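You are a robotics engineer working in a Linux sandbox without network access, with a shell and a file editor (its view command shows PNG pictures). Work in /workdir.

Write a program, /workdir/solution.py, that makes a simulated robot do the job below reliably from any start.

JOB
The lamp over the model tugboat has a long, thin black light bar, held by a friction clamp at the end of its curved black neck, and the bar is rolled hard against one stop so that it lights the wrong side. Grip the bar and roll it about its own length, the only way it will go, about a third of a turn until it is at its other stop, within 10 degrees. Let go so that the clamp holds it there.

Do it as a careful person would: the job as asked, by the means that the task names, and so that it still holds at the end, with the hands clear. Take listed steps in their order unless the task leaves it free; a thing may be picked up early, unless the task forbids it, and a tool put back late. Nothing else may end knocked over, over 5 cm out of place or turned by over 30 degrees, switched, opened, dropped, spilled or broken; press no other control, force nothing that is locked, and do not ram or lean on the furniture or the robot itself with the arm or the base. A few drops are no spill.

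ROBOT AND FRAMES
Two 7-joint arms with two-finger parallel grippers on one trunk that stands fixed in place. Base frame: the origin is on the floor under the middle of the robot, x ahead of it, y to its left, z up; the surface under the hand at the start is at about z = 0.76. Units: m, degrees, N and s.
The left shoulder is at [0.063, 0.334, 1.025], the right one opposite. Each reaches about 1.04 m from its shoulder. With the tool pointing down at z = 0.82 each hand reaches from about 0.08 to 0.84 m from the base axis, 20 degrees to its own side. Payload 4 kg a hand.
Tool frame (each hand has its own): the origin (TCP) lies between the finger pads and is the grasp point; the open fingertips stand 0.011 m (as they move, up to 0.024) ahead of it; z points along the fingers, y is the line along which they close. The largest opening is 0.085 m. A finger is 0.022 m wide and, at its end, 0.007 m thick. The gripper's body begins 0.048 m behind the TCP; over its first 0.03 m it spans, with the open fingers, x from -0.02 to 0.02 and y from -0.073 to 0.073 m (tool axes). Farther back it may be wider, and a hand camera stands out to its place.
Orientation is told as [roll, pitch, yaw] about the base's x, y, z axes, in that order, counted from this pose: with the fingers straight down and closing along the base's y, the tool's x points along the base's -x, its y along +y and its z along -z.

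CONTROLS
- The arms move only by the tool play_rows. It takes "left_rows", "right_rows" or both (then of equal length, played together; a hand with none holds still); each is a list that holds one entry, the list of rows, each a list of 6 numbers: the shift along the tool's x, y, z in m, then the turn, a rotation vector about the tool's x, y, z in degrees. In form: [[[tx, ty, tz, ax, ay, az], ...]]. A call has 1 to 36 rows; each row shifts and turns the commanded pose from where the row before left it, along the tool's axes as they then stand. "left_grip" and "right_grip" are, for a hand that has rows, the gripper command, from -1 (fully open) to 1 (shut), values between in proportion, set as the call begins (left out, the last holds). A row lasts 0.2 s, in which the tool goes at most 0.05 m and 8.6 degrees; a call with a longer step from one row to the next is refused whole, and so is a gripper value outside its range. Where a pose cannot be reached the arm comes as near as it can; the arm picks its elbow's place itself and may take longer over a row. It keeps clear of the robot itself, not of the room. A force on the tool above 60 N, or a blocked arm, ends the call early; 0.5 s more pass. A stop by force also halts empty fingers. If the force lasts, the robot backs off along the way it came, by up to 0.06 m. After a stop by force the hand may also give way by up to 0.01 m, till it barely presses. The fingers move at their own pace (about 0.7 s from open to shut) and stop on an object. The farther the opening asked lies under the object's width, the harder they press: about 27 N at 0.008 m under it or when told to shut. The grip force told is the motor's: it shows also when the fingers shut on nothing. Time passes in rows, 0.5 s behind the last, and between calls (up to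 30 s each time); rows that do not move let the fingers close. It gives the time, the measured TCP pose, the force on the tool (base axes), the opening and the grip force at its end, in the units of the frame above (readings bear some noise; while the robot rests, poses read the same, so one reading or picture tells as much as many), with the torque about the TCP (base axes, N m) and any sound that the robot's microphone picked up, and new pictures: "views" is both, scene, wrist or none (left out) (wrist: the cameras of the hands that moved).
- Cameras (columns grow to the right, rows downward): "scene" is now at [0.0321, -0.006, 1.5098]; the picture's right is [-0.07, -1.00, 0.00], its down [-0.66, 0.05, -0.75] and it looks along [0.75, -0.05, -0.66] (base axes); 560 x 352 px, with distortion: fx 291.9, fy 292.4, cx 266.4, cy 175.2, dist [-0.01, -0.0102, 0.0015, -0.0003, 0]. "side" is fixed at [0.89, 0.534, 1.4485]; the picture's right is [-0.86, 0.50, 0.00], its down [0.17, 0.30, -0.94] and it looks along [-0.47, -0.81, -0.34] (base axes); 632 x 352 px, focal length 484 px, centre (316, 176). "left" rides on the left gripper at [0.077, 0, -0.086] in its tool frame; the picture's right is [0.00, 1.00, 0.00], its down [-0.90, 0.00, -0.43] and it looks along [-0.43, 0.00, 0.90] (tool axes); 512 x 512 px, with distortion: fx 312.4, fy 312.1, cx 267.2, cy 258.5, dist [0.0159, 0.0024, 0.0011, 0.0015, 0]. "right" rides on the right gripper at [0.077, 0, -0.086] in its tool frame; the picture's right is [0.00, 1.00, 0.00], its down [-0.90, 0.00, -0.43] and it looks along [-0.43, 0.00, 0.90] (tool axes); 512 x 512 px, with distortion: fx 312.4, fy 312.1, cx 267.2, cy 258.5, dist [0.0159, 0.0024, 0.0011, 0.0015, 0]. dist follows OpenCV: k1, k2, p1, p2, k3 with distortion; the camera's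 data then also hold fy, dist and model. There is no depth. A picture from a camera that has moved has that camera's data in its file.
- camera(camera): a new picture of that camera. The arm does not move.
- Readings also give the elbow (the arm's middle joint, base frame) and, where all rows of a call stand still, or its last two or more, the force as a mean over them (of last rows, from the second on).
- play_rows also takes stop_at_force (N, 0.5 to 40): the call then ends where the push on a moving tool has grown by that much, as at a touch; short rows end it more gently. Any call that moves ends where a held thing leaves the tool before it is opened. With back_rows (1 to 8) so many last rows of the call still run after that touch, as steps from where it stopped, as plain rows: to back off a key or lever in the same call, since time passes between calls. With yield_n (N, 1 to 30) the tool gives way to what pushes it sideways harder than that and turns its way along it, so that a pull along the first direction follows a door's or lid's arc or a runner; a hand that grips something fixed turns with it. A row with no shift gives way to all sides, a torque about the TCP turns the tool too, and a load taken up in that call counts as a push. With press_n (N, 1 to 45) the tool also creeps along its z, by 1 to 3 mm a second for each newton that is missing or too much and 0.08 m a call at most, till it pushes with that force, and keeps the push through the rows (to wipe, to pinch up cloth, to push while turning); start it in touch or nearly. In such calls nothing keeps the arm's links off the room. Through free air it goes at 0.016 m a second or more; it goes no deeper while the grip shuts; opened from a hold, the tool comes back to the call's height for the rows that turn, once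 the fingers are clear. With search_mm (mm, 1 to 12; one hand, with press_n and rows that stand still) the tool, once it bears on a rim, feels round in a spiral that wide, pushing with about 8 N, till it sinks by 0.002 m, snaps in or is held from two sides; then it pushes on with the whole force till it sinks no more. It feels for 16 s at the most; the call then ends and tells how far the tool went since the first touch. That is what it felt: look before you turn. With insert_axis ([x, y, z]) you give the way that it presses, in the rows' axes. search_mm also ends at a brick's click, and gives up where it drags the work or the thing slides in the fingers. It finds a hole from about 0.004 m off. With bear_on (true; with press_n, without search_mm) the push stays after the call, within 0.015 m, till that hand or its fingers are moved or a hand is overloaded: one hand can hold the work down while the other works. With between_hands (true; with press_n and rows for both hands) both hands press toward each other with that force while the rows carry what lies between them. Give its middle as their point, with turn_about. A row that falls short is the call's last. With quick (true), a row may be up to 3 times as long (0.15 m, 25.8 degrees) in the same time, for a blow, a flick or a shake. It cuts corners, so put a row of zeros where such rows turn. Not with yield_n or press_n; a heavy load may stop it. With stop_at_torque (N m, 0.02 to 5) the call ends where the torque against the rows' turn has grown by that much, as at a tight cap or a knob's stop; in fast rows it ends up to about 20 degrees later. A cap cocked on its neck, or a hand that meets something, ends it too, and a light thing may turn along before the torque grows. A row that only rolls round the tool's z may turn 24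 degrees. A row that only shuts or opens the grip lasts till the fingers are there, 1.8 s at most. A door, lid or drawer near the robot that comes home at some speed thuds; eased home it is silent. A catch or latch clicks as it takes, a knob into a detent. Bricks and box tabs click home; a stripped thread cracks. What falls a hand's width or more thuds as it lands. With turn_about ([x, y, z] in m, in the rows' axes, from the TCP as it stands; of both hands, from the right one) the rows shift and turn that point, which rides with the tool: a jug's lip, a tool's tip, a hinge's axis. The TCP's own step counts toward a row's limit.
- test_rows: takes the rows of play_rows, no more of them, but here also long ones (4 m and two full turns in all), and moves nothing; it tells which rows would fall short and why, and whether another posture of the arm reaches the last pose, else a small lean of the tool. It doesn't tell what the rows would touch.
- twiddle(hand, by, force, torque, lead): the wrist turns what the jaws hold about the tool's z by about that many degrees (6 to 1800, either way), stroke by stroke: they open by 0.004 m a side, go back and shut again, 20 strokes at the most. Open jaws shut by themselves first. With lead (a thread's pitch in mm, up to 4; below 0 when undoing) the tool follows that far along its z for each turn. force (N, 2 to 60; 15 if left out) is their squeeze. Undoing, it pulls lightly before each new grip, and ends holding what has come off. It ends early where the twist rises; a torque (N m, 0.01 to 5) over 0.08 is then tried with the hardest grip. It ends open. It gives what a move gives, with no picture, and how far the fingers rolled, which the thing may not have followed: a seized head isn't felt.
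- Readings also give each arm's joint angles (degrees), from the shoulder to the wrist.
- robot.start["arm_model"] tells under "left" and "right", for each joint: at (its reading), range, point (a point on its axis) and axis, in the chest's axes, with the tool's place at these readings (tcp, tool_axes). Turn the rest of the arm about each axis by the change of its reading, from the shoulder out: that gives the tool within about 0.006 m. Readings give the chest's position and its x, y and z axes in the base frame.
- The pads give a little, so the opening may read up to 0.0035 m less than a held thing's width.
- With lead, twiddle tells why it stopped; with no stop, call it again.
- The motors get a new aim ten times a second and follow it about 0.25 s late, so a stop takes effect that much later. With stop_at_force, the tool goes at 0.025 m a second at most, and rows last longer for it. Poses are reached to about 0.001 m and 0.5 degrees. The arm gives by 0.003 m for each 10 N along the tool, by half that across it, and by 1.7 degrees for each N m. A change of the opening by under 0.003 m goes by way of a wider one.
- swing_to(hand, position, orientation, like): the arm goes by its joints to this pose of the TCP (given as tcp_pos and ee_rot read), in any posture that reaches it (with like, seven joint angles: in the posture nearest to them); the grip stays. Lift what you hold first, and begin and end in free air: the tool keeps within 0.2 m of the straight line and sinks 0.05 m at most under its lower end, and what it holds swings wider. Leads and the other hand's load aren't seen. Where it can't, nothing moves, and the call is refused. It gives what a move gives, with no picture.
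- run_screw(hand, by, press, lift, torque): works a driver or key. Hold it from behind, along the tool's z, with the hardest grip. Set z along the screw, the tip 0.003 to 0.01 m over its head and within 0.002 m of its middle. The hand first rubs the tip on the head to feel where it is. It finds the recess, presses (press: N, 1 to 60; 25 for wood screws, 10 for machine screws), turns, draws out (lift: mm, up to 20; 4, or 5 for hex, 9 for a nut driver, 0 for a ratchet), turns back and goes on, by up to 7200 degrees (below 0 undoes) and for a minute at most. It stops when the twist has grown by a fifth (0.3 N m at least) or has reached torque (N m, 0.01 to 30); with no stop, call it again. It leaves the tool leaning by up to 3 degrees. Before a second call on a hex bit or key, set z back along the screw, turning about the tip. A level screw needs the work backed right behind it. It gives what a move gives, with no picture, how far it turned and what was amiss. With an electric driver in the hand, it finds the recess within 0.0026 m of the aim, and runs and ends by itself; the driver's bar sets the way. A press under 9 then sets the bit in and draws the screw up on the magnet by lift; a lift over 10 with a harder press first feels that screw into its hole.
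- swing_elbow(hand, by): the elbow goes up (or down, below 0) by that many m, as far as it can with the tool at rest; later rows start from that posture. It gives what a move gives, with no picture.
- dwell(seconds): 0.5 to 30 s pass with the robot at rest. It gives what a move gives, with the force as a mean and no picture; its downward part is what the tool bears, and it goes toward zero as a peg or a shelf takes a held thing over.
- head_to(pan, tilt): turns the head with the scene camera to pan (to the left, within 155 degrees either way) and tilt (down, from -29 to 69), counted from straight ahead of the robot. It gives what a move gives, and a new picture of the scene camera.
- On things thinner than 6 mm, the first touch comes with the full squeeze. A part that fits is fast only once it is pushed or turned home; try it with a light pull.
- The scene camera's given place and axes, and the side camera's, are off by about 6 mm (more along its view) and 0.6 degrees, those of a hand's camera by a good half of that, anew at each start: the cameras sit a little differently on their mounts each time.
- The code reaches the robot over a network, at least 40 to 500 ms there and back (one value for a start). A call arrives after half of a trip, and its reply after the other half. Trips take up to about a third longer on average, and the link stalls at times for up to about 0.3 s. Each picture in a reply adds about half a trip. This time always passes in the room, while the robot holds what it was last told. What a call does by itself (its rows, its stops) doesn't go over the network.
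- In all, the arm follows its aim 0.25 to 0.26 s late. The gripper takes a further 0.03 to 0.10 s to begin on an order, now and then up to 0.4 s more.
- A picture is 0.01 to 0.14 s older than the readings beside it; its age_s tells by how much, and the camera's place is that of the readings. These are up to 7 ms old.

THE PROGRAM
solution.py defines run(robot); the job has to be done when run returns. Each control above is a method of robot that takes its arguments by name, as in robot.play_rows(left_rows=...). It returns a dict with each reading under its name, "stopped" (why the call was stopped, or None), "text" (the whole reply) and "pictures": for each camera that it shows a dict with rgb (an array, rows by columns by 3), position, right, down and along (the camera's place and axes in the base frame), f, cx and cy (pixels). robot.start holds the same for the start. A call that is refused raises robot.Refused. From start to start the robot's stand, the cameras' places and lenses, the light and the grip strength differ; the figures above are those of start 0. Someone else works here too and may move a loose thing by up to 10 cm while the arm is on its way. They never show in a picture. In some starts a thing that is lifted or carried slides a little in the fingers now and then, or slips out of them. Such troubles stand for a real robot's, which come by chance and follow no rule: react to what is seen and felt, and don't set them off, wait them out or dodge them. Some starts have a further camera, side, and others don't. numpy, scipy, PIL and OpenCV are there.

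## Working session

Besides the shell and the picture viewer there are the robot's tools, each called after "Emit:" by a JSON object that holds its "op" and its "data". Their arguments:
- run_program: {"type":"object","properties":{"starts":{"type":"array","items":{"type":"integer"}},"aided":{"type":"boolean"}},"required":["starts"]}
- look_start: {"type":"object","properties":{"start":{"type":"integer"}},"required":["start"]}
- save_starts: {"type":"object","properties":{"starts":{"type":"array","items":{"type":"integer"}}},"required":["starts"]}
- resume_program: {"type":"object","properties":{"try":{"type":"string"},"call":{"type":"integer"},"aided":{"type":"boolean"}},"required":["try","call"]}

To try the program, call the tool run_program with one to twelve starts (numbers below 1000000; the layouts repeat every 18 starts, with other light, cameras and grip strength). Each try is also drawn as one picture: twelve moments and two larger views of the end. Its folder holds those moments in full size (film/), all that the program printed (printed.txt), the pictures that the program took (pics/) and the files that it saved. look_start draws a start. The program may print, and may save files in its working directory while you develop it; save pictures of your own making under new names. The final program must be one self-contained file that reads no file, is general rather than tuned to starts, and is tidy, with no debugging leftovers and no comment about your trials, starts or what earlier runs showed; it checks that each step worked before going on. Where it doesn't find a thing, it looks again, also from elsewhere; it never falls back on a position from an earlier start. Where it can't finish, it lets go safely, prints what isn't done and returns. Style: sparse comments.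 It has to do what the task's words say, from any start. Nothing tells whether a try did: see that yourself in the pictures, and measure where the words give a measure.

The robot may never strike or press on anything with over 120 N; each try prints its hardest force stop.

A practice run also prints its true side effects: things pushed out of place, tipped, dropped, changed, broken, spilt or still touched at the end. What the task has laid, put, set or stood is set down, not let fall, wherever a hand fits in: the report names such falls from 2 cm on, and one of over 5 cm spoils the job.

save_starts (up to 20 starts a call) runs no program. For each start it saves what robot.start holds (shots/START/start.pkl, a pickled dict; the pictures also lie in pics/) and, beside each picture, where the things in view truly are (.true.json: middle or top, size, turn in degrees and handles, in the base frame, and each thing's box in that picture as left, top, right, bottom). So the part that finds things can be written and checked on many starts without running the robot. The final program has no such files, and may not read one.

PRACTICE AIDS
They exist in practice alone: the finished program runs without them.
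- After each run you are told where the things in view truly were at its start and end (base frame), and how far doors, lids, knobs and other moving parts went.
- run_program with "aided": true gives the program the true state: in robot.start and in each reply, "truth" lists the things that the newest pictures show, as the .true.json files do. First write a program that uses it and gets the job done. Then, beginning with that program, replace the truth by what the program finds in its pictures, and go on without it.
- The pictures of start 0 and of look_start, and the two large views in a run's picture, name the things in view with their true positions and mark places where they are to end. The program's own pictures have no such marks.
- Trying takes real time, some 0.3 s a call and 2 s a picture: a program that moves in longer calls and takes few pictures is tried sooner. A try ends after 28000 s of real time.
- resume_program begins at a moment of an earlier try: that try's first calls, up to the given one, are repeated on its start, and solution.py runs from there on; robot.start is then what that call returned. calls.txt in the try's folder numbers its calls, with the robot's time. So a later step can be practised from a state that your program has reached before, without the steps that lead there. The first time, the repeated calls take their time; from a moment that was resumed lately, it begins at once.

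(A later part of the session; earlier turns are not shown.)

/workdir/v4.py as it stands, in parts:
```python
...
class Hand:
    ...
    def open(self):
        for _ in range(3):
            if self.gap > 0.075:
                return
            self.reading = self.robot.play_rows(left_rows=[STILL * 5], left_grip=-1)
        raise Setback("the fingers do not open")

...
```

Emit:
{"op": "run_program", "data": {"starts": [21,22,23,24,25,26,27,28,29,30,31,32]}}

```text
start 21: the program ran to its end; ended at 126 s after 60 calls; force stops 0; side effects: none; picture: runs/012_start21/film.png
truly, at the start (base frame, m): lamp bar middle [0.75, -0.341, 1.046], turned to -60.0 degrees (shut -60.0, open 60.0); radar scanner middle [0.6, -0.122, 1.074], turned to 0.0 degrees (shut 0.0, open 360.0); deckhouse middle [0.6, -0.249, 1.022], turned -90.0 degrees; tyre fender middle [0.486, -0.139, 0.892], turned to -0.0 degrees (shut 0.0, open 70.0); tyre fender middle [0.5, -0.065, 0.899], turned to -0.0 degrees (shut 0.0, open 70.0); tyre fender middle [0.473, -0.234, 0.887], turned to -0.0 degrees (shut 0.0, open 70.0); anchor windlass drum middle [0.6, -0.032, 0.951], turned to 0.0 degrees (shut 0.0, open 360.0); tyre fender middle [0.465, -0.337, 0.89], turned to -0.0 degrees (shut 0.0, open 70.0); tyre fender middle [0.462, -0.426, 0.898], turned to -0.0 degrees (shut 0.0, open 70.0); cutter handle middle [0.409, -0.115, 0.765], turned to -0.0 degrees (shut 0.0, open 19.0)
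truly, at the end (base frame, m): lamp bar middle [0.75, -0.341, 1.046], turned to 60.0 degrees (shut -60.0, open 60.0); radar scanner middle [0.6, -0.122, 1.074], turned to 0.0 degrees (shut 0.0, open 360.0); deckhouse middle [0.6, -0.249, 1.022], turned -90.0 degrees; tyre fender middle [0.486, -0.139, 0.892], turned to -0.0 degrees (shut 0.0, open 70.0); tyre fender middle [0.5, -0.065, 0.899], turned to -0.0 degrees (shut 0.0, open 70.0); tyre fender middle [0.473, -0.234, 0.887], turned to -0.0 degrees (shut 0.0, open 70.0); anchor windlass drum middle [0.6, -0.032, 0.951], turned to 0.0 degrees (shut 0.0, open 360.0); tyre fender middle [0.465, -0.337, 0.89], turned to -0.0 degrees (shut 0.0, open 70.0); tyre fender middle [0.462, -0.426, 0.898], turned to -0.0 degrees (shut 0.0, open 70.0); cutter handle middle [0.409, -0.115, 0.765], turned to -0.0 degrees (shut 0.0, open 19.0)
truly, parts that move: lamp bar turns from -60 (shut) to 60 (open) degrees: -60 at the start, -60 to 60 on the way, 60 at the end; radar scanner turns from 0 (shut) to 360 (open) degrees: 0 at the start, 0 to 0 on the way, 0 at the end; tyre fender turns from 0 (shut) to 70 (open) degrees: -0 at the start, -0 to -0 on the way, -0 at the end; tyre fender turns from 0 (shut) to 70 (open) degrees: -0 at the start, -0 to -0 on the way, -0 at the end; tyre fender turns from 0 (shut) to 70 (open) degrees: -0 at the start, -0 to -0 on the way, -0 at the end; anchor windlass drum turns from 0 (shut) to 360 (open) degrees: 0 at the start, 0 to 0 on the way, 0 at the end; tyre fender turns from 0 (shut) to 70 (open) degrees: -0 at the start, -0 to -0 on the way, -0 at the end; tyre fender turns from 0 (shut) to 70 (open) degrees: -0 at the start, -0 to -0 on the way, -0 at the end
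Stroke of 22 degrees: the bar has rolled 21.9 degrees in all.
Stroke of 55 degrees: the bar has rolled 73.3 degrees in all.
Stroke of 53 degrees: the bar has rolled 120.8 degrees in all.
Stroke of 12 degrees: the bar has rolled 122.1 degrees in all.
Done: the bar rolled 122 degrees and rests at its other stop.

start 22: the program ran to its end; ended at 134 s after 60 calls; force stops 0; side effects: none; picture: runs/012_start22/film.png
truly, at the start (base frame, m): lamp bar middle [0.8, -0.241, 1.046], turned to -60.0 degrees (shut -60.0, open 60.0); radar scanner middle [0.65, -0.022, 1.074], turned to 0.0 degrees (shut 0.0, open 360.0); tyre fender middle [0.523, -0.134, 0.887], turned to -0.0 degrees (shut 0.0, open 70.0); tyre fender middle [0.515, -0.237, 0.89], turned to -0.0 degrees (shut 0.0, open 70.0); deckhouse middle [0.65, -0.149, 1.022], turned -90.0 degrees; tyre fender middle [0.55, 0.035, 0.899], turned to -0.0 degrees (shut 0.0, open 70.0); tyre fender middle [0.536, -0.039, 0.892], turned to -0.0 degrees (shut 0.0, open 70.0); tyre fender middle [0.512, -0.326, 0.898], turned to -0.0 degrees (shut 0.0, open 70.0); anchor windlass drum middle [0.65, 0.068, 0.951], turned to 0.0 degrees (shut 0.0, open 360.0); tyre fender middle [0.513, -0.419, 0.899], turned to -0.0 degrees (shut 0.0, open 70.0)
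truly, at the end (base frame, m): lamp bar middle [0.8, -0.241, 1.046], turned to 60.0 degrees (shut -60.0, open 60.0); radar scanner middle [0.65, -0.022, 1.074], turned to 0.0 degrees (shut 0.0, open 360.0); anchor windlass drum middle [0.65, 0.068, 0.951], turned to 0.0 degrees (shut 0.0, open 360.0); tyre fender middle [0.523, -0.134, 0.887], turned to -0.0 degrees (shut 0.0, open 70.0); tyre fender middle [0.515, -0.237, 0.89], turned to -0.0 degrees (shut 0.0, open 70.0); deckhouse middle [0.65, -0.149, 1.022], turned -90.0 degrees; tyre fender middle [0.536, -0.039, 0.892], turned to -0.0 degrees (shut 0.0, open 70.0); tyre fender middle [0.512, -0.326, 0.898], turned to -0.0 degrees (shut 0.0, open 70.0); tyre fender middle [0.55, 0.035, 0.899], turned to -0.0 degrees (shut 0.0, open 70.0); tyre fender middle [0.75, 0.035, 0.899], turned to -0.0 degrees (shut 0.0, open 70.0); tyre fender middle [0.513, -0.419, 0.899], turned to -0.0 degrees (shut 0.0, open 70.0)
truly, parts that move: lamp bar turns from -60 (shut) to 60 (open) degrees: -60 at the start, -60 to 60 on the way, 60 at the end; radar scanner turns from 0 (shut) to 360 (open) degrees: 0 at the start, 0 to 0 on the way, 0 at the end; tyre fender turns from 0 (shut) to 70 (open) degrees: -0 at the start, -0 to -0 on the way, -0 at the end; tyre fender turns from 0 (shut) to 70 (open) degrees: -0 at the start, -0 to -0 on the way, -0 at the end; tyre fender turns from 0 (shut) to 70 (open) degrees: -0 at the start, -0 to -0 on the way, -0 at the end; tyre fender turns from 0 (shut) to 70 (open) degrees: -0 at the start, -0 to -0 on the way, -0 at the end; tyre fender turns from 0 (shut) to 70 (open) degrees: -0 at the start, -0 to -0 on the way, -0 at the end; anchor windlass drum turns from 0 (shut) to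 360 (open) degrees: 0 at the start, 0 to 0 on the way, 0 at the end
Stroke of 22 degrees: the bar has rolled 22.7 degrees in all.
Stroke of 55 degrees: the bar has rolled 68.1 degrees in all.
Stroke of 55 degrees: the bar has rolled 121.4 degrees in all.
Stroke of 12 degrees: the bar has rolled 120.6 degrees in all.
Done: the bar rolled 121 degrees and rests at its other stop.

start 23: the program ran to its end; ended at 139 s after 60 calls; force stops 0; side effects: none; picture: runs/012_start23/film.png
truly, at the start (base frame, m): lamp bar middle [0.75, -0.291, 1.046], turned to -60.0 degrees (shut -60.0, open 60.0); radar scanner middle [0.6, -0.072, 1.074], turned to 0.0 degrees (shut 0.0, open 360.0); deckhouse middle [0.6, -0.199, 1.022], turned -90.0 degrees; tyre fender middle [0.473, -0.184, 0.887], turned to -0.0 degrees (shut 0.0, open 70.0); tyre fender middle [0.486, -0.089, 0.892], turned to -0.0 degrees (shut 0.0, open 70.0); tyre fender middle [0.465, -0.287, 0.89], turned to -0.0 degrees (shut 0.0, open 70.0); tyre fender middle [0.5, -0.015, 0.899], turned to -0.0 degrees (shut 0.0, open 70.0); anchor windlass drum middle [0.6, 0.018, 0.951], turned to 0.0 degrees (shut 0.0, open 360.0); tyre fender middle [0.463, -0.376, 0.898], turned to -0.0 degrees (shut 0.0, open 70.0); towing winch drum middle [0.6, -0.428, 0.96], turned to 0.0 degrees (shut 0.0, open 360.0); tyre fender middle [0.463, -0.468, 0.899], turned to -0.0 degrees (shut 0.0, open 70.0)
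truly, at the end (base frame, m): lamp bar middle [0.75, -0.291, 1.046], turned to 60.0 degrees (shut -60.0, open 60.0); radar scanner middle [0.6, -0.072, 1.074], turned to 0.0 degrees (shut 0.0, open 360.0); deckhouse middle [0.6, -0.199, 1.022], turned -90.0 degrees; tyre fender middle [0.473, -0.184, 0.887], turned to -0.0 degrees (shut 0.0, open 70.0); tyre fender middle [0.486, -0.089, 0.892], turned to -0.0 degrees (shut 0.0, open 70.0); tyre fender middle [0.465, -0.287, 0.89], turned to -0.0 degrees (shut 0.0, open 70.0); anchor windlass drum middle [0.6, 0.018, 0.951], turned to 0.0 degrees (shut 0.0, open 360.0); tyre fender middle [0.5, -0.015, 0.899], turned to -0.0 degrees (shut 0.0, open 70.0); tyre fender middle [0.463, -0.376, 0.898], turned to -0.0 degrees (shut 0.0, open 70.0); towing winch drum middle [0.6, -0.428, 0.96], turned to 0.0 degrees (shut 0.0, open 360.0); tyre fender middle [0.463, -0.468, 0.899], turned to -0.0 degrees (shut 0.0, open 70.0)
truly, parts that move: lamp bar turns from -60 (shut) to 60 (open) degrees: -60 at the start, -60 to 60 on the way, 60 at the end; radar scanner turns from 0 (shut) to 360 (open) degrees: 0 at the start, 0 to 0 on the way, 0 at the end; tyre fender turns from 0 (shut) to 70 (open) degrees: -0 at the start, -0 to -0 on the way, -0 at the end; tyre fender turns from 0 (shut) to 70 (open) degrees: -0 at the start, -0 to -0 on the way, -0 at the end; tyre fender turns from 0 (shut) to 70 (open) degrees: -0 at the start, -0 to -0 on the way, -0 at the end; tyre fender turns from 0 (shut) to 70 (open) degrees: -0 at the start, -0 to -0 on the way, -0 at the end; anchor windlass drum turns from 0 (shut) to 360 (open) degrees: 0 at the start, 0 to 0 on the way, 0 at the end; tyre fender turns from 0 (shut) to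 70 (open) degrees: -0 at the start, -0 to -0 on the way, -0 at the end
Stroke of 22 degrees: the bar has rolled 22.7 degrees in all.
Stroke of 55 degrees: the bar has rolled 72.9 degrees in all.
Stroke of 53 degrees: the bar has rolled 123.0 degrees in all.
Stroke of 12 degrees: the bar has rolled 122.5 degrees in all.
Done: the bar rolled 123 degrees and rests at its other stop.

start 24: the program ran to its end; ended at 132 s after 60 calls; force stops 0; side effects: none; picture: runs/012_start24/film.png
truly, at the start (base frame, m): lamp bar middle [0.75, -0.341, 1.046], turned to -60.0 degrees (shut -60.0, open 60.0); radar scanner middle [0.6, -0.122, 1.074], turned to 0.0 degrees (shut 0.0, open 360.0); deckhouse middle [0.6, -0.249, 1.022], turned -90.0 degrees; tyre fender middle [0.486, -0.139, 0.892], turned to -0.0 degrees (shut 0.0, open 70.0); tyre fender middle [0.473, -0.234, 0.887], turned to -0.0 degrees (shut 0.0, open 70.0); tyre fender middle [0.5, -0.065, 0.899], turned to -0.0 degrees (shut 0.0, open 70.0); anchor windlass drum middle [0.6, -0.032, 0.951], turned to 0.0 degrees (shut 0.0, open 360.0); tyre fender middle [0.465, -0.337, 0.89], turned to -0.0 degrees (shut 0.0, open 70.0); tyre fender middle [0.462, -0.426, 0.898], turned to -0.0 degrees (shut 0.0, open 70.0); cutter handle middle [0.409, -0.115, 0.765], turned to -0.0 degrees (shut 0.0, open 19.0)
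truly, at the end (base frame, m): lamp bar middle [0.75, -0.341, 1.046], turned to 59.9 degrees (shut -60.0, open 60.0); radar scanner middle [0.6, -0.122, 1.074], turned to 0.0 degrees (shut 0.0, open 360.0); deckhouse middle [0.6, -0.249, 1.022], turned -90.0 degrees; tyre fender middle [0.486, -0.139, 0.892], turned to -0.0 degrees (shut 0.0, open 70.0); tyre fender middle [0.473, -0.234, 0.887], turned to -0.0 degrees (shut 0.0, open 70.0); tyre fender middle [0.5, -0.065, 0.899], turned to -0.0 degrees (shut 0.0, open 70.0); anchor windlass drum middle [0.6, -0.032, 0.951], turned to 0.0 degrees (shut 0.0, open 360.0); tyre fender middle [0.465, -0.337, 0.89], turned to -0.0 degrees (shut 0.0, open 70.0); tyre fender middle [0.462, -0.426, 0.898], turned to -0.0 degrees (shut 0.0, open 70.0); cutter handle middle [0.409, -0.115, 0.765], turned to -0.0 degrees (shut 0.0, open 19.0)
truly, parts that move: lamp bar turns from -60 (shut) to 60 (open) degrees: -60 at the start, -60 to 60 on the way, 59.9 at the end; radar scanner turns from 0 (shut) to 360 (open) degrees: 0 at the start, 0 to 0 on the way, 0 at the end; tyre fender turns from 0 (shut) to 70 (open) degrees: -0 at the start, -0 to -0 on the way, -0 at the end; tyre fender turns from 0 (shut) to 70 (open) degrees: -0 at the start, -0 to -0 on the way, -0 at the end; tyre fender turns from 0 (shut) to 70 (open) degrees: -0 at the start, -0 to -0 on the way, -0 at the end; anchor windlass drum turns from 0 (shut) to 360 (open) degrees: 0 at the start, 0 to 0 on the way, 0 at the end; tyre fender turns from 0 (shut) to 70 (open) degrees: -0 at the start, -0 to -0 on the way, -0 at the end; tyre fender turns from 0 (shut) to 70 (open) degrees: -0 at the start, -0 to -0 on the way, -0 at the end
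Stroke of 22 degrees: the bar has rolled 22.7 degrees in all.
Stroke of 55 degrees: the bar has rolled 75.3 degrees in all.
Stroke of 51 degrees: the bar has rolled 121.9 degrees in all.
Stroke of 12 degrees: the bar has rolled 121.6 degrees in all.
Done: the bar rolled 122 degrees and rests at its other stop.

start 25: the program ran to its end; ended at 128 s after 60 calls; force stops 0; side effects: none; picture: runs/012_start25/film.png
truly, at the start (base frame, m): lamp bar middle [0.8, -0.241, 1.046], turned to -60.0 degrees (shut -60.0, open 60.0); radar scanner middle [0.65, -0.022, 1.074], turned to 0.0 degrees (shut 0.0, open 360.0); tyre fender middle [0.523, -0.134, 0.887], turned to -0.0 degrees (shut 0.0, open 70.0); deckhouse middle [0.65, -0.149, 1.022], turned -90.0 degrees; tyre fender middle [0.536, -0.039, 0.892], turned to -0.0 degrees (shut 0.0, open 70.0); tyre fender middle [0.515, -0.237, 0.89], turned to -0.0 degrees (shut 0.0, open 70.0); tyre fender middle [0.55, 0.035, 0.899], turned to -0.0 degrees (shut 0.0, open 70.0); tyre fender middle [0.512, -0.326, 0.898], turned to -0.0 degrees (shut 0.0, open 70.0); anchor windlass drum middle [0.65, 0.068, 0.951], turned to 0.0 degrees (shut 0.0, open 360.0)
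truly, at the end (base frame, m): lamp bar middle [0.8, -0.241, 1.046], turned to 60.0 degrees (shut -60.0, open 60.0); radar scanner middle [0.65, -0.022, 1.074], turned to 0.0 degrees (shut 0.0, open 360.0); tyre fender middle [0.523, -0.134, 0.887], turned to -0.0 degrees (shut 0.0, open 70.0); deckhouse middle [0.65, -0.149, 1.022], turned -90.0 degrees; anchor windlass drum middle [0.65, 0.068, 0.951], turned to 0.0 degrees (shut 0.0, open 360.0); tyre fender middle [0.536, -0.039, 0.892], turned to -0.0 degrees (shut 0.0, open 70.0); tyre fender middle [0.515, -0.237, 0.89], turned to -0.0 degrees (shut 0.0, open 70.0); tyre fender middle [0.55, 0.035, 0.899], turned to -0.0 degrees (shut 0.0, open 70.0); tyre fender middle [0.512, -0.326, 0.898], turned to -0.0 degrees (shut 0.0, open 70.0); tyre fender middle [0.75, 0.035, 0.899], turned to -0.0 degrees (shut 0.0, open 70.0)
truly, parts that move: lamp bar turns from -60 (shut) to 60 (open) degrees: -60 at the start, -60 to 60 on the way, 60 at the end; radar scanner turns from 0 (shut) to 360 (open) degrees: 0 at the start, 0 to 0 on the way, 0 at the end; tyre fender turns from 0 (shut) to 70 (open) degrees: -0 at the start, -0 to -0 on the way, -0 at the end; tyre fender turns from 0 (shut) to 70 (open) degrees: -0 at the start, -0 to -0 on the way, -0 at the end; tyre fender turns from 0 (shut) to 70 (open) degrees: -0 at the start, -0 to -0 on the way, -0 at the end; tyre fender turns from 0 (shut) to 70 (open) degrees: -0 at the start, -0 to -0 on the way, -0 at the end; tyre fender turns from 0 (shut) to 70 (open) degrees: -0 at the start, -0 to -0 on the way, -0 at the end; anchor windlass drum turns from 0 (shut) to 360 (open) degrees: 0 at the start, 0 to 0 on the way, 0 at the end
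Stroke of 22 degrees: the bar has rolled 23.6 degrees in all.
Stroke of 55 degrees: the bar has rolled 69.2 degrees in all.
Stroke of 55 degrees: the bar has rolled 121.9 degrees in all.
Stroke of 12 degrees: the bar has rolled 122.3 degrees in all.
Done: the bar rolled 122 degrees and rests at its other stop.

start 26: the program ran to its end; ended at 146 s after 60 calls; force stops 0; side effects: none; picture: runs/012_start26/film.png
truly, at the start (base frame, m): lamp bar middle [0.75, -0.291, 1.046], turned to -60.0 degrees (shut -60.0, open 60.0); radar scanner middle [0.6, -0.072, 1.074], turned to 0.0 degrees (shut 0.0, open 360.0); deckhouse middle [0.6, -0.199, 1.022], turned -90.0 degrees; tyre fender middle [0.473, -0.184, 0.887], turned to -0.0 degrees (shut 0.0, open 70.0); tyre fender middle [0.486, -0.089, 0.892], turned to -0.0 degrees (shut 0.0, open 70.0); tyre fender middle [0.465, -0.287, 0.89], turned to -0.0 degrees (shut 0.0, open 70.0); tyre fender middle [0.5, -0.015, 0.899], turned to -0.0 degrees (shut 0.0, open 70.0); tyre fender middle [0.462, -0.376, 0.898], turned to -0.0 degrees (shut 0.0, open 70.0); anchor windlass drum middle [0.6, 0.018, 0.951], turned to 0.0 degrees (shut 0.0, open 360.0); towing winch drum middle [0.6, -0.428, 0.96], turned to 0.0 degrees (shut 0.0, open 360.0); tyre fender middle [0.463, -0.468, 0.899], turned to -0.0 degrees (shut 0.0, open 70.0)
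truly, at the end (base frame, m): lamp bar middle [0.75, -0.291, 1.046], turned to 60.0 degrees (shut -60.0, open 60.0); radar scanner middle [0.6, -0.072, 1.074], turned to 0.0 degrees (shut 0.0, open 360.0); deckhouse middle [0.6, -0.199, 1.022], turned -90.0 degrees; tyre fender middle [0.473, -0.184, 0.887], turned to -0.0 degrees (shut 0.0, open 70.0); tyre fender middle [0.486, -0.089, 0.892], turned to -0.0 degrees (shut 0.0, open 70.0); tyre fender middle [0.465, -0.287, 0.89], turned to -0.0 degrees (shut 0.0, open 70.0); anchor windlass drum middle [0.6, 0.018, 0.951], turned to 0.0 degrees (shut 0.0, open 360.0); tyre fender middle [0.5, -0.015, 0.899], turned to -0.0 degrees (shut 0.0, open 70.0); tyre fender middle [0.462, -0.376, 0.898], turned to -0.0 degrees (shut 0.0, open 70.0); tyre fender middle [0.7, -0.015, 0.899], turned to -0.0 degrees (shut 0.0, open 70.0); towing winch drum middle [0.6, -0.428, 0.96], turned to 0.0 degrees (shut 0.0, open 360.0); tyre fender middle [0.463, -0.468, 0.899], turned to -0.0 degrees (shut 0.0, open 70.0)
truly, parts that move: lamp bar turns from -60 (shut) to 60 (open) degrees: -60 at the start, -60 to 60 on the way, 60 at the end; radar scanner turns from 0 (shut) to 360 (open) degrees: 0 at the start, 0 to 0 on the way, 0 at the end; tyre fender turns from 0 (shut) to 70 (open) degrees: -0 at the start, -0 to -0 on the way, -0 at the end; tyre fender turns from 0 (shut) to 70 (open) degrees: -0 at the start, -0 to -0 on the way, -0 at the end; tyre fender turns from 0 (shut) to 70 (open) degrees: -0 at the start, -0 to -0 on the way, -0 at the end; tyre fender turns from 0 (shut) to 70 (open) degrees: -0 at the start, -0 to -0 on the way, -0 at the end; tyre fender turns from 0 (shut) to 70 (open) degrees: -0 at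 the start, -0 to -0 on the way, -0 at the end; anchor windlass drum turns from 0 (shut) to 360 (open) degrees: 0 at the start, 0 to 0 on the way, 0 at the end
Stroke of 22 degrees: the bar has rolled 23.0 degrees in all.
Stroke of 55 degrees: the bar has rolled 73.5 degrees in all.
Stroke of 52 degrees: the bar has rolled 123.1 degrees in all.
Stroke of 12 degrees: the bar has rolled 122.6 degrees in all.
Done: the bar rolled 123 degrees and rests at its other stop.

start 27: the program ran to its end; ended at 136 s after 61 calls; force stops 0; side effects: none; picture: runs/012_start27/film.png
truly, at the start (base frame, m): lamp bar middle [0.75, -0.341, 1.046], turned to -60.0 degrees (shut -60.0, open 60.0); radar scanner middle [0.6, -0.122, 1.074], turned to 0.0 degrees (shut 0.0, open 360.0); deckhouse middle [0.6, -0.249, 1.022], turned -90.0 degrees; tyre fender middle [0.486, -0.139, 0.892], turned to -0.0 degrees (shut 0.0, open 70.0); tyre fender middle [0.473, -0.234, 0.887], turned to -0.0 degrees (shut 0.0, open 70.0); tyre fender middle [0.5, -0.065, 0.899], turned to -0.0 degrees (shut 0.0, open 70.0); anchor windlass drum middle [0.6, -0.032, 0.951], turned to 0.0 degrees (shut 0.0, open 360.0); tyre fender middle [0.465, -0.337, 0.89], turned to -0.0 degrees (shut 0.0, open 70.0); tyre fender middle [0.462, -0.426, 0.898], turned to -0.0 degrees (shut 0.0, open 70.0)
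truly, at the end (base frame, m): lamp bar middle [0.75, -0.341, 1.046], turned to 59.9 degrees (shut -60.0, open 60.0); radar scanner middle [0.6, -0.122, 1.074], turned to 0.0 degrees (shut 0.0, open 360.0); deckhouse middle [0.6, -0.249, 1.022], turned -90.0 degrees; tyre fender middle [0.486, -0.139, 0.892], turned to -0.0 degrees (shut 0.0, open 70.0); tyre fender middle [0.473, -0.234, 0.887], turned to -0.0 degrees (shut 0.0, open 70.0); tyre fender middle [0.5, -0.065, 0.899], turned to -0.0 degrees (shut 0.0, open 70.0); anchor windlass drum middle [0.6, -0.032, 0.951], turned to 0.0 degrees (shut 0.0, open 360.0); tyre fender middle [0.465, -0.337, 0.89], turned to -0.0 degrees (shut 0.0, open 70.0); tyre fender middle [0.462, -0.426, 0.898], turned to -0.0 degrees (shut 0.0, open 70.0); tyre fender middle [0.7, -0.065, 0.899], turned to -0.0 degrees (shut 0.0, open 70.0)
truly, parts that move: lamp bar turns from -60 (shut) to 60 (open) degrees: -60 at the start, -60 to 60 on the way, 59.9 at the end; radar scanner turns from 0 (shut) to 360 (open) degrees: 0 at the start, 0 to 0 on the way, 0 at the end; tyre fender turns from 0 (shut) to 70 (open) degrees: -0 at the start, -0 to -0 on the way, -0 at the end; tyre fender turns from 0 (shut) to 70 (open) degrees: -0 at the start, -0 to -0 on the way, -0 at the end; tyre fender turns from 0 (shut) to 70 (open) degrees: -0 at the start, -0 to -0 on the way, -0 at the end; anchor windlass drum turns from 0 (shut) to 360 (open) degrees: 0 at the start, 0 to 0 on the way, 0 at the end; tyre fender turns from 0 (shut) to 70 (open) degrees: -0 at the start, -0 to -0 on the way, -0 at the end; tyre fender turns from 0 (shut) to 70 (open) degrees: -0 at the start, -0 to -0 on the way, -0 at the end
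Stroke of 22 degrees: the bar has rolled 22.5 degrees in all.
Stroke of 55 degrees: the bar has rolled 73.9 degrees in all.
Stroke of 52 degrees: the bar has rolled 121.4 degrees in all.
Stroke of 12 degrees: the bar has rolled 120.6 degrees in all.
Done: the bar rolled 121 degrees and rests at its other stop.

start 28: the program ran to its end; ended at 130 s after 60 calls; force stops 0; side effects: none; picture: runs/012_start28/film.png
truly, at the start (base frame, m): lamp bar middle [0.8, -0.241, 1.046], turned to -60.0 degrees (shut -60.0, open 60.0); radar scanner middle [0.65, -0.022, 1.074], turned to 0.0 degrees (shut 0.0, open 360.0); tyre fender middle [0.523, -0.134, 0.887], turned to -0.0 degrees (shut 0.0, open 70.0); deckhouse middle [0.65, -0.149, 1.022], turned -90.0 degrees; tyre fender middle [0.536, -0.039, 0.892], turned to -0.0 degrees (shut 0.0, open 70.0); tyre fender middle [0.515, -0.237, 0.89], turned to -0.0 degrees (shut 0.0, open 70.0); tyre fender middle [0.55, 0.035, 0.899], turned to -0.0 degrees (shut 0.0, open 70.0); tyre fender middle [0.512, -0.326, 0.898], turned to -0.0 degrees (shut 0.0, open 70.0); anchor windlass drum middle [0.65, 0.068, 0.951], turned to 0.0 degrees (shut 0.0, open 360.0)
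truly, at the end (base frame, m): lamp bar middle [0.8, -0.241, 1.046], turned to 59.9 degrees (shut -60.0, open 60.0); radar scanner middle [0.65, -0.022, 1.074], turned to 0.0 degrees (shut 0.0, open 360.0); tyre fender middle [0.523, -0.134, 0.887], turned to -0.0 degrees (shut 0.0, open 70.0); deckhouse middle [0.65, -0.149, 1.022], turned -90.0 degrees; anchor windlass drum middle [0.65, 0.068, 0.951], turned to 0.0 degrees (shut 0.0, open 360.0); tyre fender middle [0.536, -0.039, 0.892], turned to -0.0 degrees (shut 0.0, open 70.0); tyre fender middle [0.515, -0.237, 0.89], turned to -0.0 degrees (shut 0.0, open 70.0); tyre fender middle [0.55, 0.035, 0.899], turned to -0.0 degrees (shut 0.0, open 70.0); tyre fender middle [0.512, -0.326, 0.898], turned to -0.0 degrees (shut 0.0, open 70.0)
truly, parts that move: lamp bar turns from -60 (shut) to 60 (open) degrees: -60 at the start, -60 to 60 on the way, 59.9 at the end; radar scanner turns from 0 (shut) to 360 (open) degrees: 0 at the start, 0 to 0 on the way, 0 at the end; tyre fender turns from 0 (shut) to 70 (open) degrees: -0 at the start, -0 to -0 on the way, -0 at the end; tyre fender turns from 0 (shut) to 70 (open) degrees: -0 at the start, -0 to -0 on the way, -0 at the end; tyre fender turns from 0 (shut) to 70 (open) degrees: -0 at the start, -0 to -0 on the way, -0 at the end; tyre fender turns from 0 (shut) to 70 (open) degrees: -0 at the start, -0 to -0 on the way, -0 at the end; tyre fender turns from 0 (shut) to 70 (open) degrees: -0 at the start, -0 to -0 on the way, -0 at the end; anchor windlass drum turns from 0 (shut) to 360 (open) degrees: 0 at the start, 0 to 0 on the way, 0 at the end
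Stroke of 22 degrees: the bar has rolled 23.0 degrees in all.
Stroke of 55 degrees: the bar has rolled 72.6 degrees in all.
Stroke of 53 degrees: the bar has rolled 121.4 degrees in all.
Stroke of 12 degrees: the bar has rolled 122.0 degrees in all.
Done: the bar rolled 122 degrees and rests at its other stop.

start 29: the program ran to its end; ended at 142 s after 60 calls; force stops 0; side effects: none; picture: runs/012_start29/film.png
truly, at the start (base frame, m): lamp bar middle [0.75, -0.291, 1.046], turned to -60.0 degrees (shut -60.0, open 60.0); radar scanner middle [0.6, -0.072, 1.074], turned to 0.0 degrees (shut 0.0, open 360.0); deckhouse middle [0.6, -0.199, 1.022], turned -90.0 degrees; tyre fender middle [0.473, -0.184, 0.887], turned to -0.0 degrees (shut 0.0, open 70.0); tyre fender middle [0.486, -0.089, 0.892], turned to -0.0 degrees (shut 0.0, open 70.0); tyre fender middle [0.465, -0.287, 0.89], turned to -0.0 degrees (shut 0.0, open 70.0); tyre fender middle [0.5, -0.015, 0.899], turned to -0.0 degrees (shut 0.0, open 70.0); anchor windlass drum middle [0.6, 0.018, 0.951], turned to 0.0 degrees (shut 0.0, open 360.0); tyre fender middle [0.463, -0.376, 0.898], turned to -0.0 degrees (shut 0.0, open 70.0); towing winch drum middle [0.6, -0.428, 0.96], turned to 0.0 degrees (shut 0.0, open 360.0); tyre fender middle [0.463, -0.468, 0.899], turned to -0.0 degrees (shut 0.0, open 70.0)
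truly, at the end (base frame, m): lamp bar middle [0.75, -0.291, 1.046], turned to 59.7 degrees (shut -60.0, open 60.0); radar scanner middle [0.6, -0.072, 1.074], turned to 0.0 degrees (shut 0.0, open 360.0); deckhouse middle [0.6, -0.199, 1.022], turned -90.0 degrees; tyre fender middle [0.473, -0.184, 0.887], turned to -0.0 degrees (shut 0.0, open 70.0); tyre fender middle [0.486, -0.089, 0.892], turned to -0.0 degrees (shut 0.0, open 70.0); anchor windlass drum middle [0.6, 0.018, 0.951], turned to 0.0 degrees (shut 0.0, open 360.0); tyre fender middle [0.465, -0.287, 0.89], turned to -0.0 degrees (shut 0.0, open 70.0); tyre fender middle [0.5, -0.015, 0.899], turned to -0.0 degrees (shut 0.0, open 70.0); tyre fender middle [0.463, -0.376, 0.898], turned to -0.0 degrees (shut 0.0, open 70.0); towing winch drum middle [0.6, -0.428, 0.96], turned to 0.0 degrees (shut 0.0, open 360.0); tyre fender middle [0.463, -0.468, 0.899], turned to -0.0 degrees (shut 0.0, open 70.0)
truly, parts that move: lamp bar turns from -60 (shut) to 60 (open) degrees: -60 at the start, -60 to 60 on the way, 59.7 at the end; radar scanner turns from 0 (shut) to 360 (open) degrees: 0 at the start, 0 to 0 on the way, 0 at the end; tyre fender turns from 0 (shut) to 70 (open) degrees: -0 at the start, -0 to -0 on the way, -0 at the end; tyre fender turns from 0 (shut) to 70 (open) degrees: -0 at the start, -0 to -0 on the way, -0 at the end; tyre fender turns from 0 (shut) to 70 (open) degrees: -0 at the start, -0 to -0 on the way, -0 at the end; tyre fender turns from 0 (shut) to 70 (open) degrees: -0 at the start, -0 to -0 on the way, -0 at the end; anchor windlass drum turns from 0 (shut) to 360 (open) degrees: 0 at the start, 0 to 0 on the way, 0 at the end; tyre fender turns from 0 (shut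) to 70 (open) degrees: -0 at the start, -0 to -0 on the way, -0 at the end
Stroke of 22 degrees: the bar has rolled 23.9 degrees in all.
Stroke of 55 degrees: the bar has rolled 69.1 degrees in all.
Stroke of 55 degrees: the bar has rolled 122.4 degrees in all.
Stroke of 12 degrees: the bar has rolled 122.3 degrees in all.
Done: the bar rolled 122 degrees and rests at its other stop.

start 30: the program ran to its end; ended at 147 s after 68 calls; force stops 0; side effects: none; picture: runs/012_start30/film.png
truly, at the start (base frame, m): lamp bar middle [0.8, -0.241, 1.046], turned to -60.0 degrees (shut -60.0, open 60.0); radar scanner middle [0.65, -0.022, 1.074], turned to 0.0 degrees (shut 0.0, open 360.0); deckhouse middle [0.65, -0.149, 1.022], turned -90.0 degrees; tyre fender middle [0.523, -0.134, 0.887], turned to -0.0 degrees (shut 0.0, open 70.0); tyre fender middle [0.515, -0.237, 0.89], turned to -0.0 degrees (shut 0.0, open 70.0); tyre fender middle [0.55, 0.035, 0.899], turned to -0.0 degrees (shut 0.0, open 70.0); tyre fender middle [0.512, -0.326, 0.898], turned to -0.0 degrees (shut 0.0, open 70.0); tyre fender middle [0.536, -0.039, 0.892], turned to -0.0 degrees (shut 0.0, open 70.0); anchor windlass drum middle [0.65, 0.068, 0.951], turned to 0.0 degrees (shut 0.0, open 360.0)
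truly, at the end (base frame, m): lamp bar middle [0.8, -0.241, 1.046], turned to 60.0 degrees (shut -60.0, open 60.0); radar scanner middle [0.65, -0.022, 1.074], turned to 0.0 degrees (shut 0.0, open 360.0); anchor windlass drum middle [0.65, 0.068, 0.951], turned to 0.0 degrees (shut 0.0, open 360.0); deckhouse middle [0.65, -0.149, 1.022], turned -90.0 degrees; tyre fender middle [0.523, -0.134, 0.887], turned to -0.0 degrees (shut 0.0, open 70.0); tyre fender middle [0.515, -0.237, 0.89], turned to -0.0 degrees (shut 0.0, open 70.0); tyre fender middle [0.512, -0.326, 0.898], turned to -0.0 degrees (shut 0.0, open 70.0); tyre fender middle [0.536, -0.039, 0.892], turned to -0.0 degrees (shut 0.0, open 70.0); tyre fender middle [0.75, 0.035, 0.899], turned to -0.0 degrees (shut 0.0, open 70.0); tyre fender middle [0.55, 0.035, 0.899], turned to -0.0 degrees (shut 0.0, open 70.0)
truly, parts that move: lamp bar turns from -60 (shut) to 60 (open) degrees: -60 at the start, -60 to 60 on the way, 60 at the end; radar scanner turns from 0 (shut) to 360 (open) degrees: 0 at the start, 0 to 0 on the way, 0 at the end; tyre fender turns from 0 (shut) to 70 (open) degrees: -0 at the start, -0 to -0 on the way, -0 at the end; tyre fender turns from 0 (shut) to 70 (open) degrees: -0 at the start, -0 to -0 on the way, -0 at the end; tyre fender turns from 0 (shut) to 70 (open) degrees: -0 at the start, -0 to -0 on the way, -0 at the end; tyre fender turns from 0 (shut) to 70 (open) degrees: -0 at the start, -0 to -0 on the way, -0 at the end; tyre fender turns from 0 (shut) to 70 (open) degrees: -0 at the start, -0 to -0 on the way, -0 at the end; anchor windlass drum turns from 0 (shut) to 360 (open) degrees: 0 at the start, 0 to 0 on the way, 0 at the end
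Stroke of 22 degrees: the bar has rolled 22.4 degrees in all.
Stroke of 55 degrees: the bar has rolled 66.7 degrees in all.
Stroke of 55 degrees: the bar has rolled 119.4 degrees in all.
Stroke of 12 degrees: the bar has rolled 123.4 degrees in all.
Stroke of 12 degrees: the bar has rolled 121.6 degrees in all.
Done: the bar rolled 122 degrees and rests at its other stop.

start 31: the program ran to its end; ended at 133 s after 60 calls; force stops 0; side effects: none; picture: runs/012_start31/film.png
truly, at the start (base frame, m): lamp bar middle [0.75, -0.291, 1.046], turned to -60.0 degrees (shut -60.0, open 60.0); radar scanner middle [0.6, -0.072, 1.074], turned to 0.0 degrees (shut 0.0, open 360.0); deckhouse middle [0.6, -0.199, 1.022], turned -90.0 degrees; tyre fender middle [0.486, -0.089, 0.892], turned to -0.0 degrees (shut 0.0, open 70.0); tyre fender middle [0.473, -0.184, 0.887], turned to -0.0 degrees (shut 0.0, open 70.0); tyre fender middle [0.5, -0.015, 0.899], turned to -0.0 degrees (shut 0.0, open 70.0); tyre fender middle [0.465, -0.287, 0.89], turned to -0.0 degrees (shut 0.0, open 70.0); anchor windlass drum middle [0.6, 0.018, 0.951], turned to 0.0 degrees (shut 0.0, open 360.0); tyre fender middle [0.462, -0.376, 0.898], turned to -0.0 degrees (shut 0.0, open 70.0); clipper lever middle [0.437, -0.128, 0.766], turned to -0.0 degrees (shut 0.0, open 30.0)
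truly, at the end (base frame, m): lamp bar middle [0.75, -0.291, 1.046], turned to 60.0 degrees (shut -60.0, open 60.0); radar scanner middle [0.6, -0.072, 1.074], turned to 0.0 degrees (shut 0.0, open 360.0); deckhouse middle [0.6, -0.199, 1.022], turned -90.0 degrees; tyre fender middle [0.486, -0.089, 0.892], turned to -0.0 degrees (shut 0.0, open 70.0); tyre fender middle [0.473, -0.184, 0.887], turned to -0.0 degrees (shut 0.0, open 70.0); anchor windlass drum middle [0.6, 0.018, 0.951], turned to 0.0 degrees (shut 0.0, open 360.0); tyre fender middle [0.5, -0.015, 0.899], turned to -0.0 degrees (shut 0.0, open 70.0); tyre fender middle [0.465, -0.287, 0.89], turned to -0.0 degrees (shut 0.0, open 70.0); tyre fender middle [0.462, -0.376, 0.898], turned to -0.0 degrees (shut 0.0, open 70.0); tyre fender middle [0.7, -0.015, 0.899], turned to -0.0 degrees (shut 0.0, open 70.0); clipper lever middle [0.437, -0.128, 0.766], turned to -0.0 degrees (shut 0.0, open 30.0)
truly, parts that move: lamp bar turns from -60 (shut) to 60 (open) degrees: -60 at the start, -60 to 60 on the way, 60 at the end; radar scanner turns from 0 (shut) to 360 (open) degrees: 0 at the start, 0 to 0 on the way, 0 at the end; tyre fender turns from 0 (shut) to 70 (open) degrees: -0 at the start, -0 to -0 on the way, -0 at the end; tyre fender turns from 0 (shut) to 70 (open) degrees: -0 at the start, -0 to -0 on the way, -0 at the end; tyre fender turns from 0 (shut) to 70 (open) degrees: -0 at the start, -0 to -0 on the way, -0 at the end; tyre fender turns from 0 (shut) to 70 (open) degrees: -0 at the start, -0 to -0 on the way, -0 at the end; anchor windlass drum turns from 0 (shut) to 360 (open) degrees: 0 at the start, 0 to 0 on the way, 0 at the end; tyre fender turns from 0 (shut) to 70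 (open) degrees: -0 at the start, -0 to -0 on the way, -0 at the end
Stroke of 22 degrees: the bar has rolled 22.3 degrees in all.
Stroke of 55 degrees: the bar has rolled 69.9 degrees in all.
Stroke of 55 degrees: the bar has rolled 121.0 degrees in all.
Stroke of 12 degrees: the bar has rolled 120.0 degrees in all.
Done: the bar rolled 120 degrees and rests at its other stop.

start 32: the program ran to its end; ended at 148 s after 61 calls; force stops 0; side effects: none; picture: runs/012_start32/film.png
truly, at the start (base frame, m): lamp bar middle [0.75, -0.291, 1.046], turned to -60.0 degrees (shut -60.0, open 60.0); radar scanner middle [0.6, -0.072, 1.074], turned to 0.0 degrees (shut 0.0, open 360.0); deckhouse middle [0.6, -0.199, 1.022], turned -90.0 degrees; tyre fender middle [0.473, -0.184, 0.887], turned to -0.0 degrees (shut 0.0, open 70.0); tyre fender middle [0.486, -0.089, 0.892], turned to -0.0 degrees (shut 0.0, open 70.0); tyre fender middle [0.465, -0.287, 0.89], turned to -0.0 degrees (shut 0.0, open 70.0); tyre fender middle [0.5, -0.015, 0.899], turned to -0.0 degrees (shut 0.0, open 70.0); anchor windlass drum middle [0.6, 0.018, 0.951], turned to 0.0 degrees (shut 0.0, open 360.0); tyre fender middle [0.463, -0.376, 0.898], turned to -0.0 degrees (shut 0.0, open 70.0); towing winch drum middle [0.6, -0.428, 0.96], turned to 0.0 degrees (shut 0.0, open 360.0); tyre fender middle [0.463, -0.468, 0.899], turned to -0.0 degrees (shut 0.0, open 70.0)
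truly, at the end (base frame, m): lamp bar middle [0.75, -0.291, 1.046], turned to 60.0 degrees (shut -60.0, open 60.0); radar scanner middle [0.6, -0.072, 1.074], turned to 0.0 degrees (shut 0.0, open 360.0); deckhouse middle [0.6, -0.199, 1.022], turned -90.0 degrees; tyre fender middle [0.473, -0.184, 0.887], turned to -0.0 degrees (shut 0.0, open 70.0); tyre fender middle [0.486, -0.089, 0.892], turned to -0.0 degrees (shut 0.0, open 70.0); tyre fender middle [0.465, -0.287, 0.89], turned to -0.0 degrees (shut 0.0, open 70.0); anchor windlass drum middle [0.6, 0.018, 0.951], turned to 0.0 degrees (shut 0.0, open 360.0); tyre fender middle [0.5, -0.015, 0.899], turned to -0.0 degrees (shut 0.0, open 70.0); tyre fender middle [0.463, -0.376, 0.898], turned to -0.0 degrees (shut 0.0, open 70.0); tyre fender middle [0.7, -0.015, 0.899], turned to -0.0 degrees (shut 0.0, open 70.0); towing winch drum middle [0.6, -0.428, 0.96], turned to 0.0 degrees (shut 0.0, open 360.0); tyre fender middle [0.463, -0.468, 0.899], turned to -0.0 degrees (shut 0.0, open 70.0)
truly, parts that move: lamp bar turns from -60 (shut) to 60 (open) degrees: -60 at the start, -60 to 60 on the way, 60 at the end; radar scanner turns from 0 (shut) to 360 (open) degrees: 0 at the start, 0 to 0 on the way, 0 at the end; tyre fender turns from 0 (shut) to 70 (open) degrees: -0 at the start, -0 to -0 on the way, -0 at the end; tyre fender turns from 0 (shut) to 70 (open) degrees: -0 at the start, -0 to -0 on the way, -0 at the end; tyre fender turns from 0 (shut) to 70 (open) degrees: -0 at the start, -0 to -0 on the way, -0 at the end; tyre fender turns from 0 (shut) to 70 (open) degrees: -0 at the start, -0 to -0 on the way, -0 at the end; anchor windlass drum turns from 0 (shut) to 360 (open) degrees: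 0 at the start, 0 to 0 on the way, 0 at the end; tyre fender turns from 0 (shut) to 70 (open) degrees: -0 at the start, -0 to -0 on the way, -0 at the end
Stroke of 22 degrees: the bar has rolled 22.1 degrees in all.
Stroke of 55 degrees: the bar has rolled 72.1 degrees in all.
Stroke of 54 degrees: the bar has rolled 121.3 degrees in all.
Stroke of 12 degrees: the bar has rolled 121.7 degrees in all.
Done: the bar rolled 122 degrees and rests at its other stop.
```

```bash
cd /workdir && python - <<'EOF'
import glob
from PIL import Image
out=Image.new('RGB',(1280,854))
for r,d in enumerate(('runs/012_start29','runs/012_start30')):
    f=sorted(glob.glob(d+'/pics/*left.png'))
    for c,p in enumerate((f[9],f[7],f[-1])):
        out.paste(Image.open(p).convert('RGB').resize((426,426)),(c*427,r*427))
out.save('m5.png')
print([n%18 for n in (1005,20014,300005,412344,555553,987662,7002,64513,123456,777777,850001,999998)])
EOF
```

```text
[15, 16, 17, 0, 1, 2, 0, 1, 12, 15, 5, 8]
```

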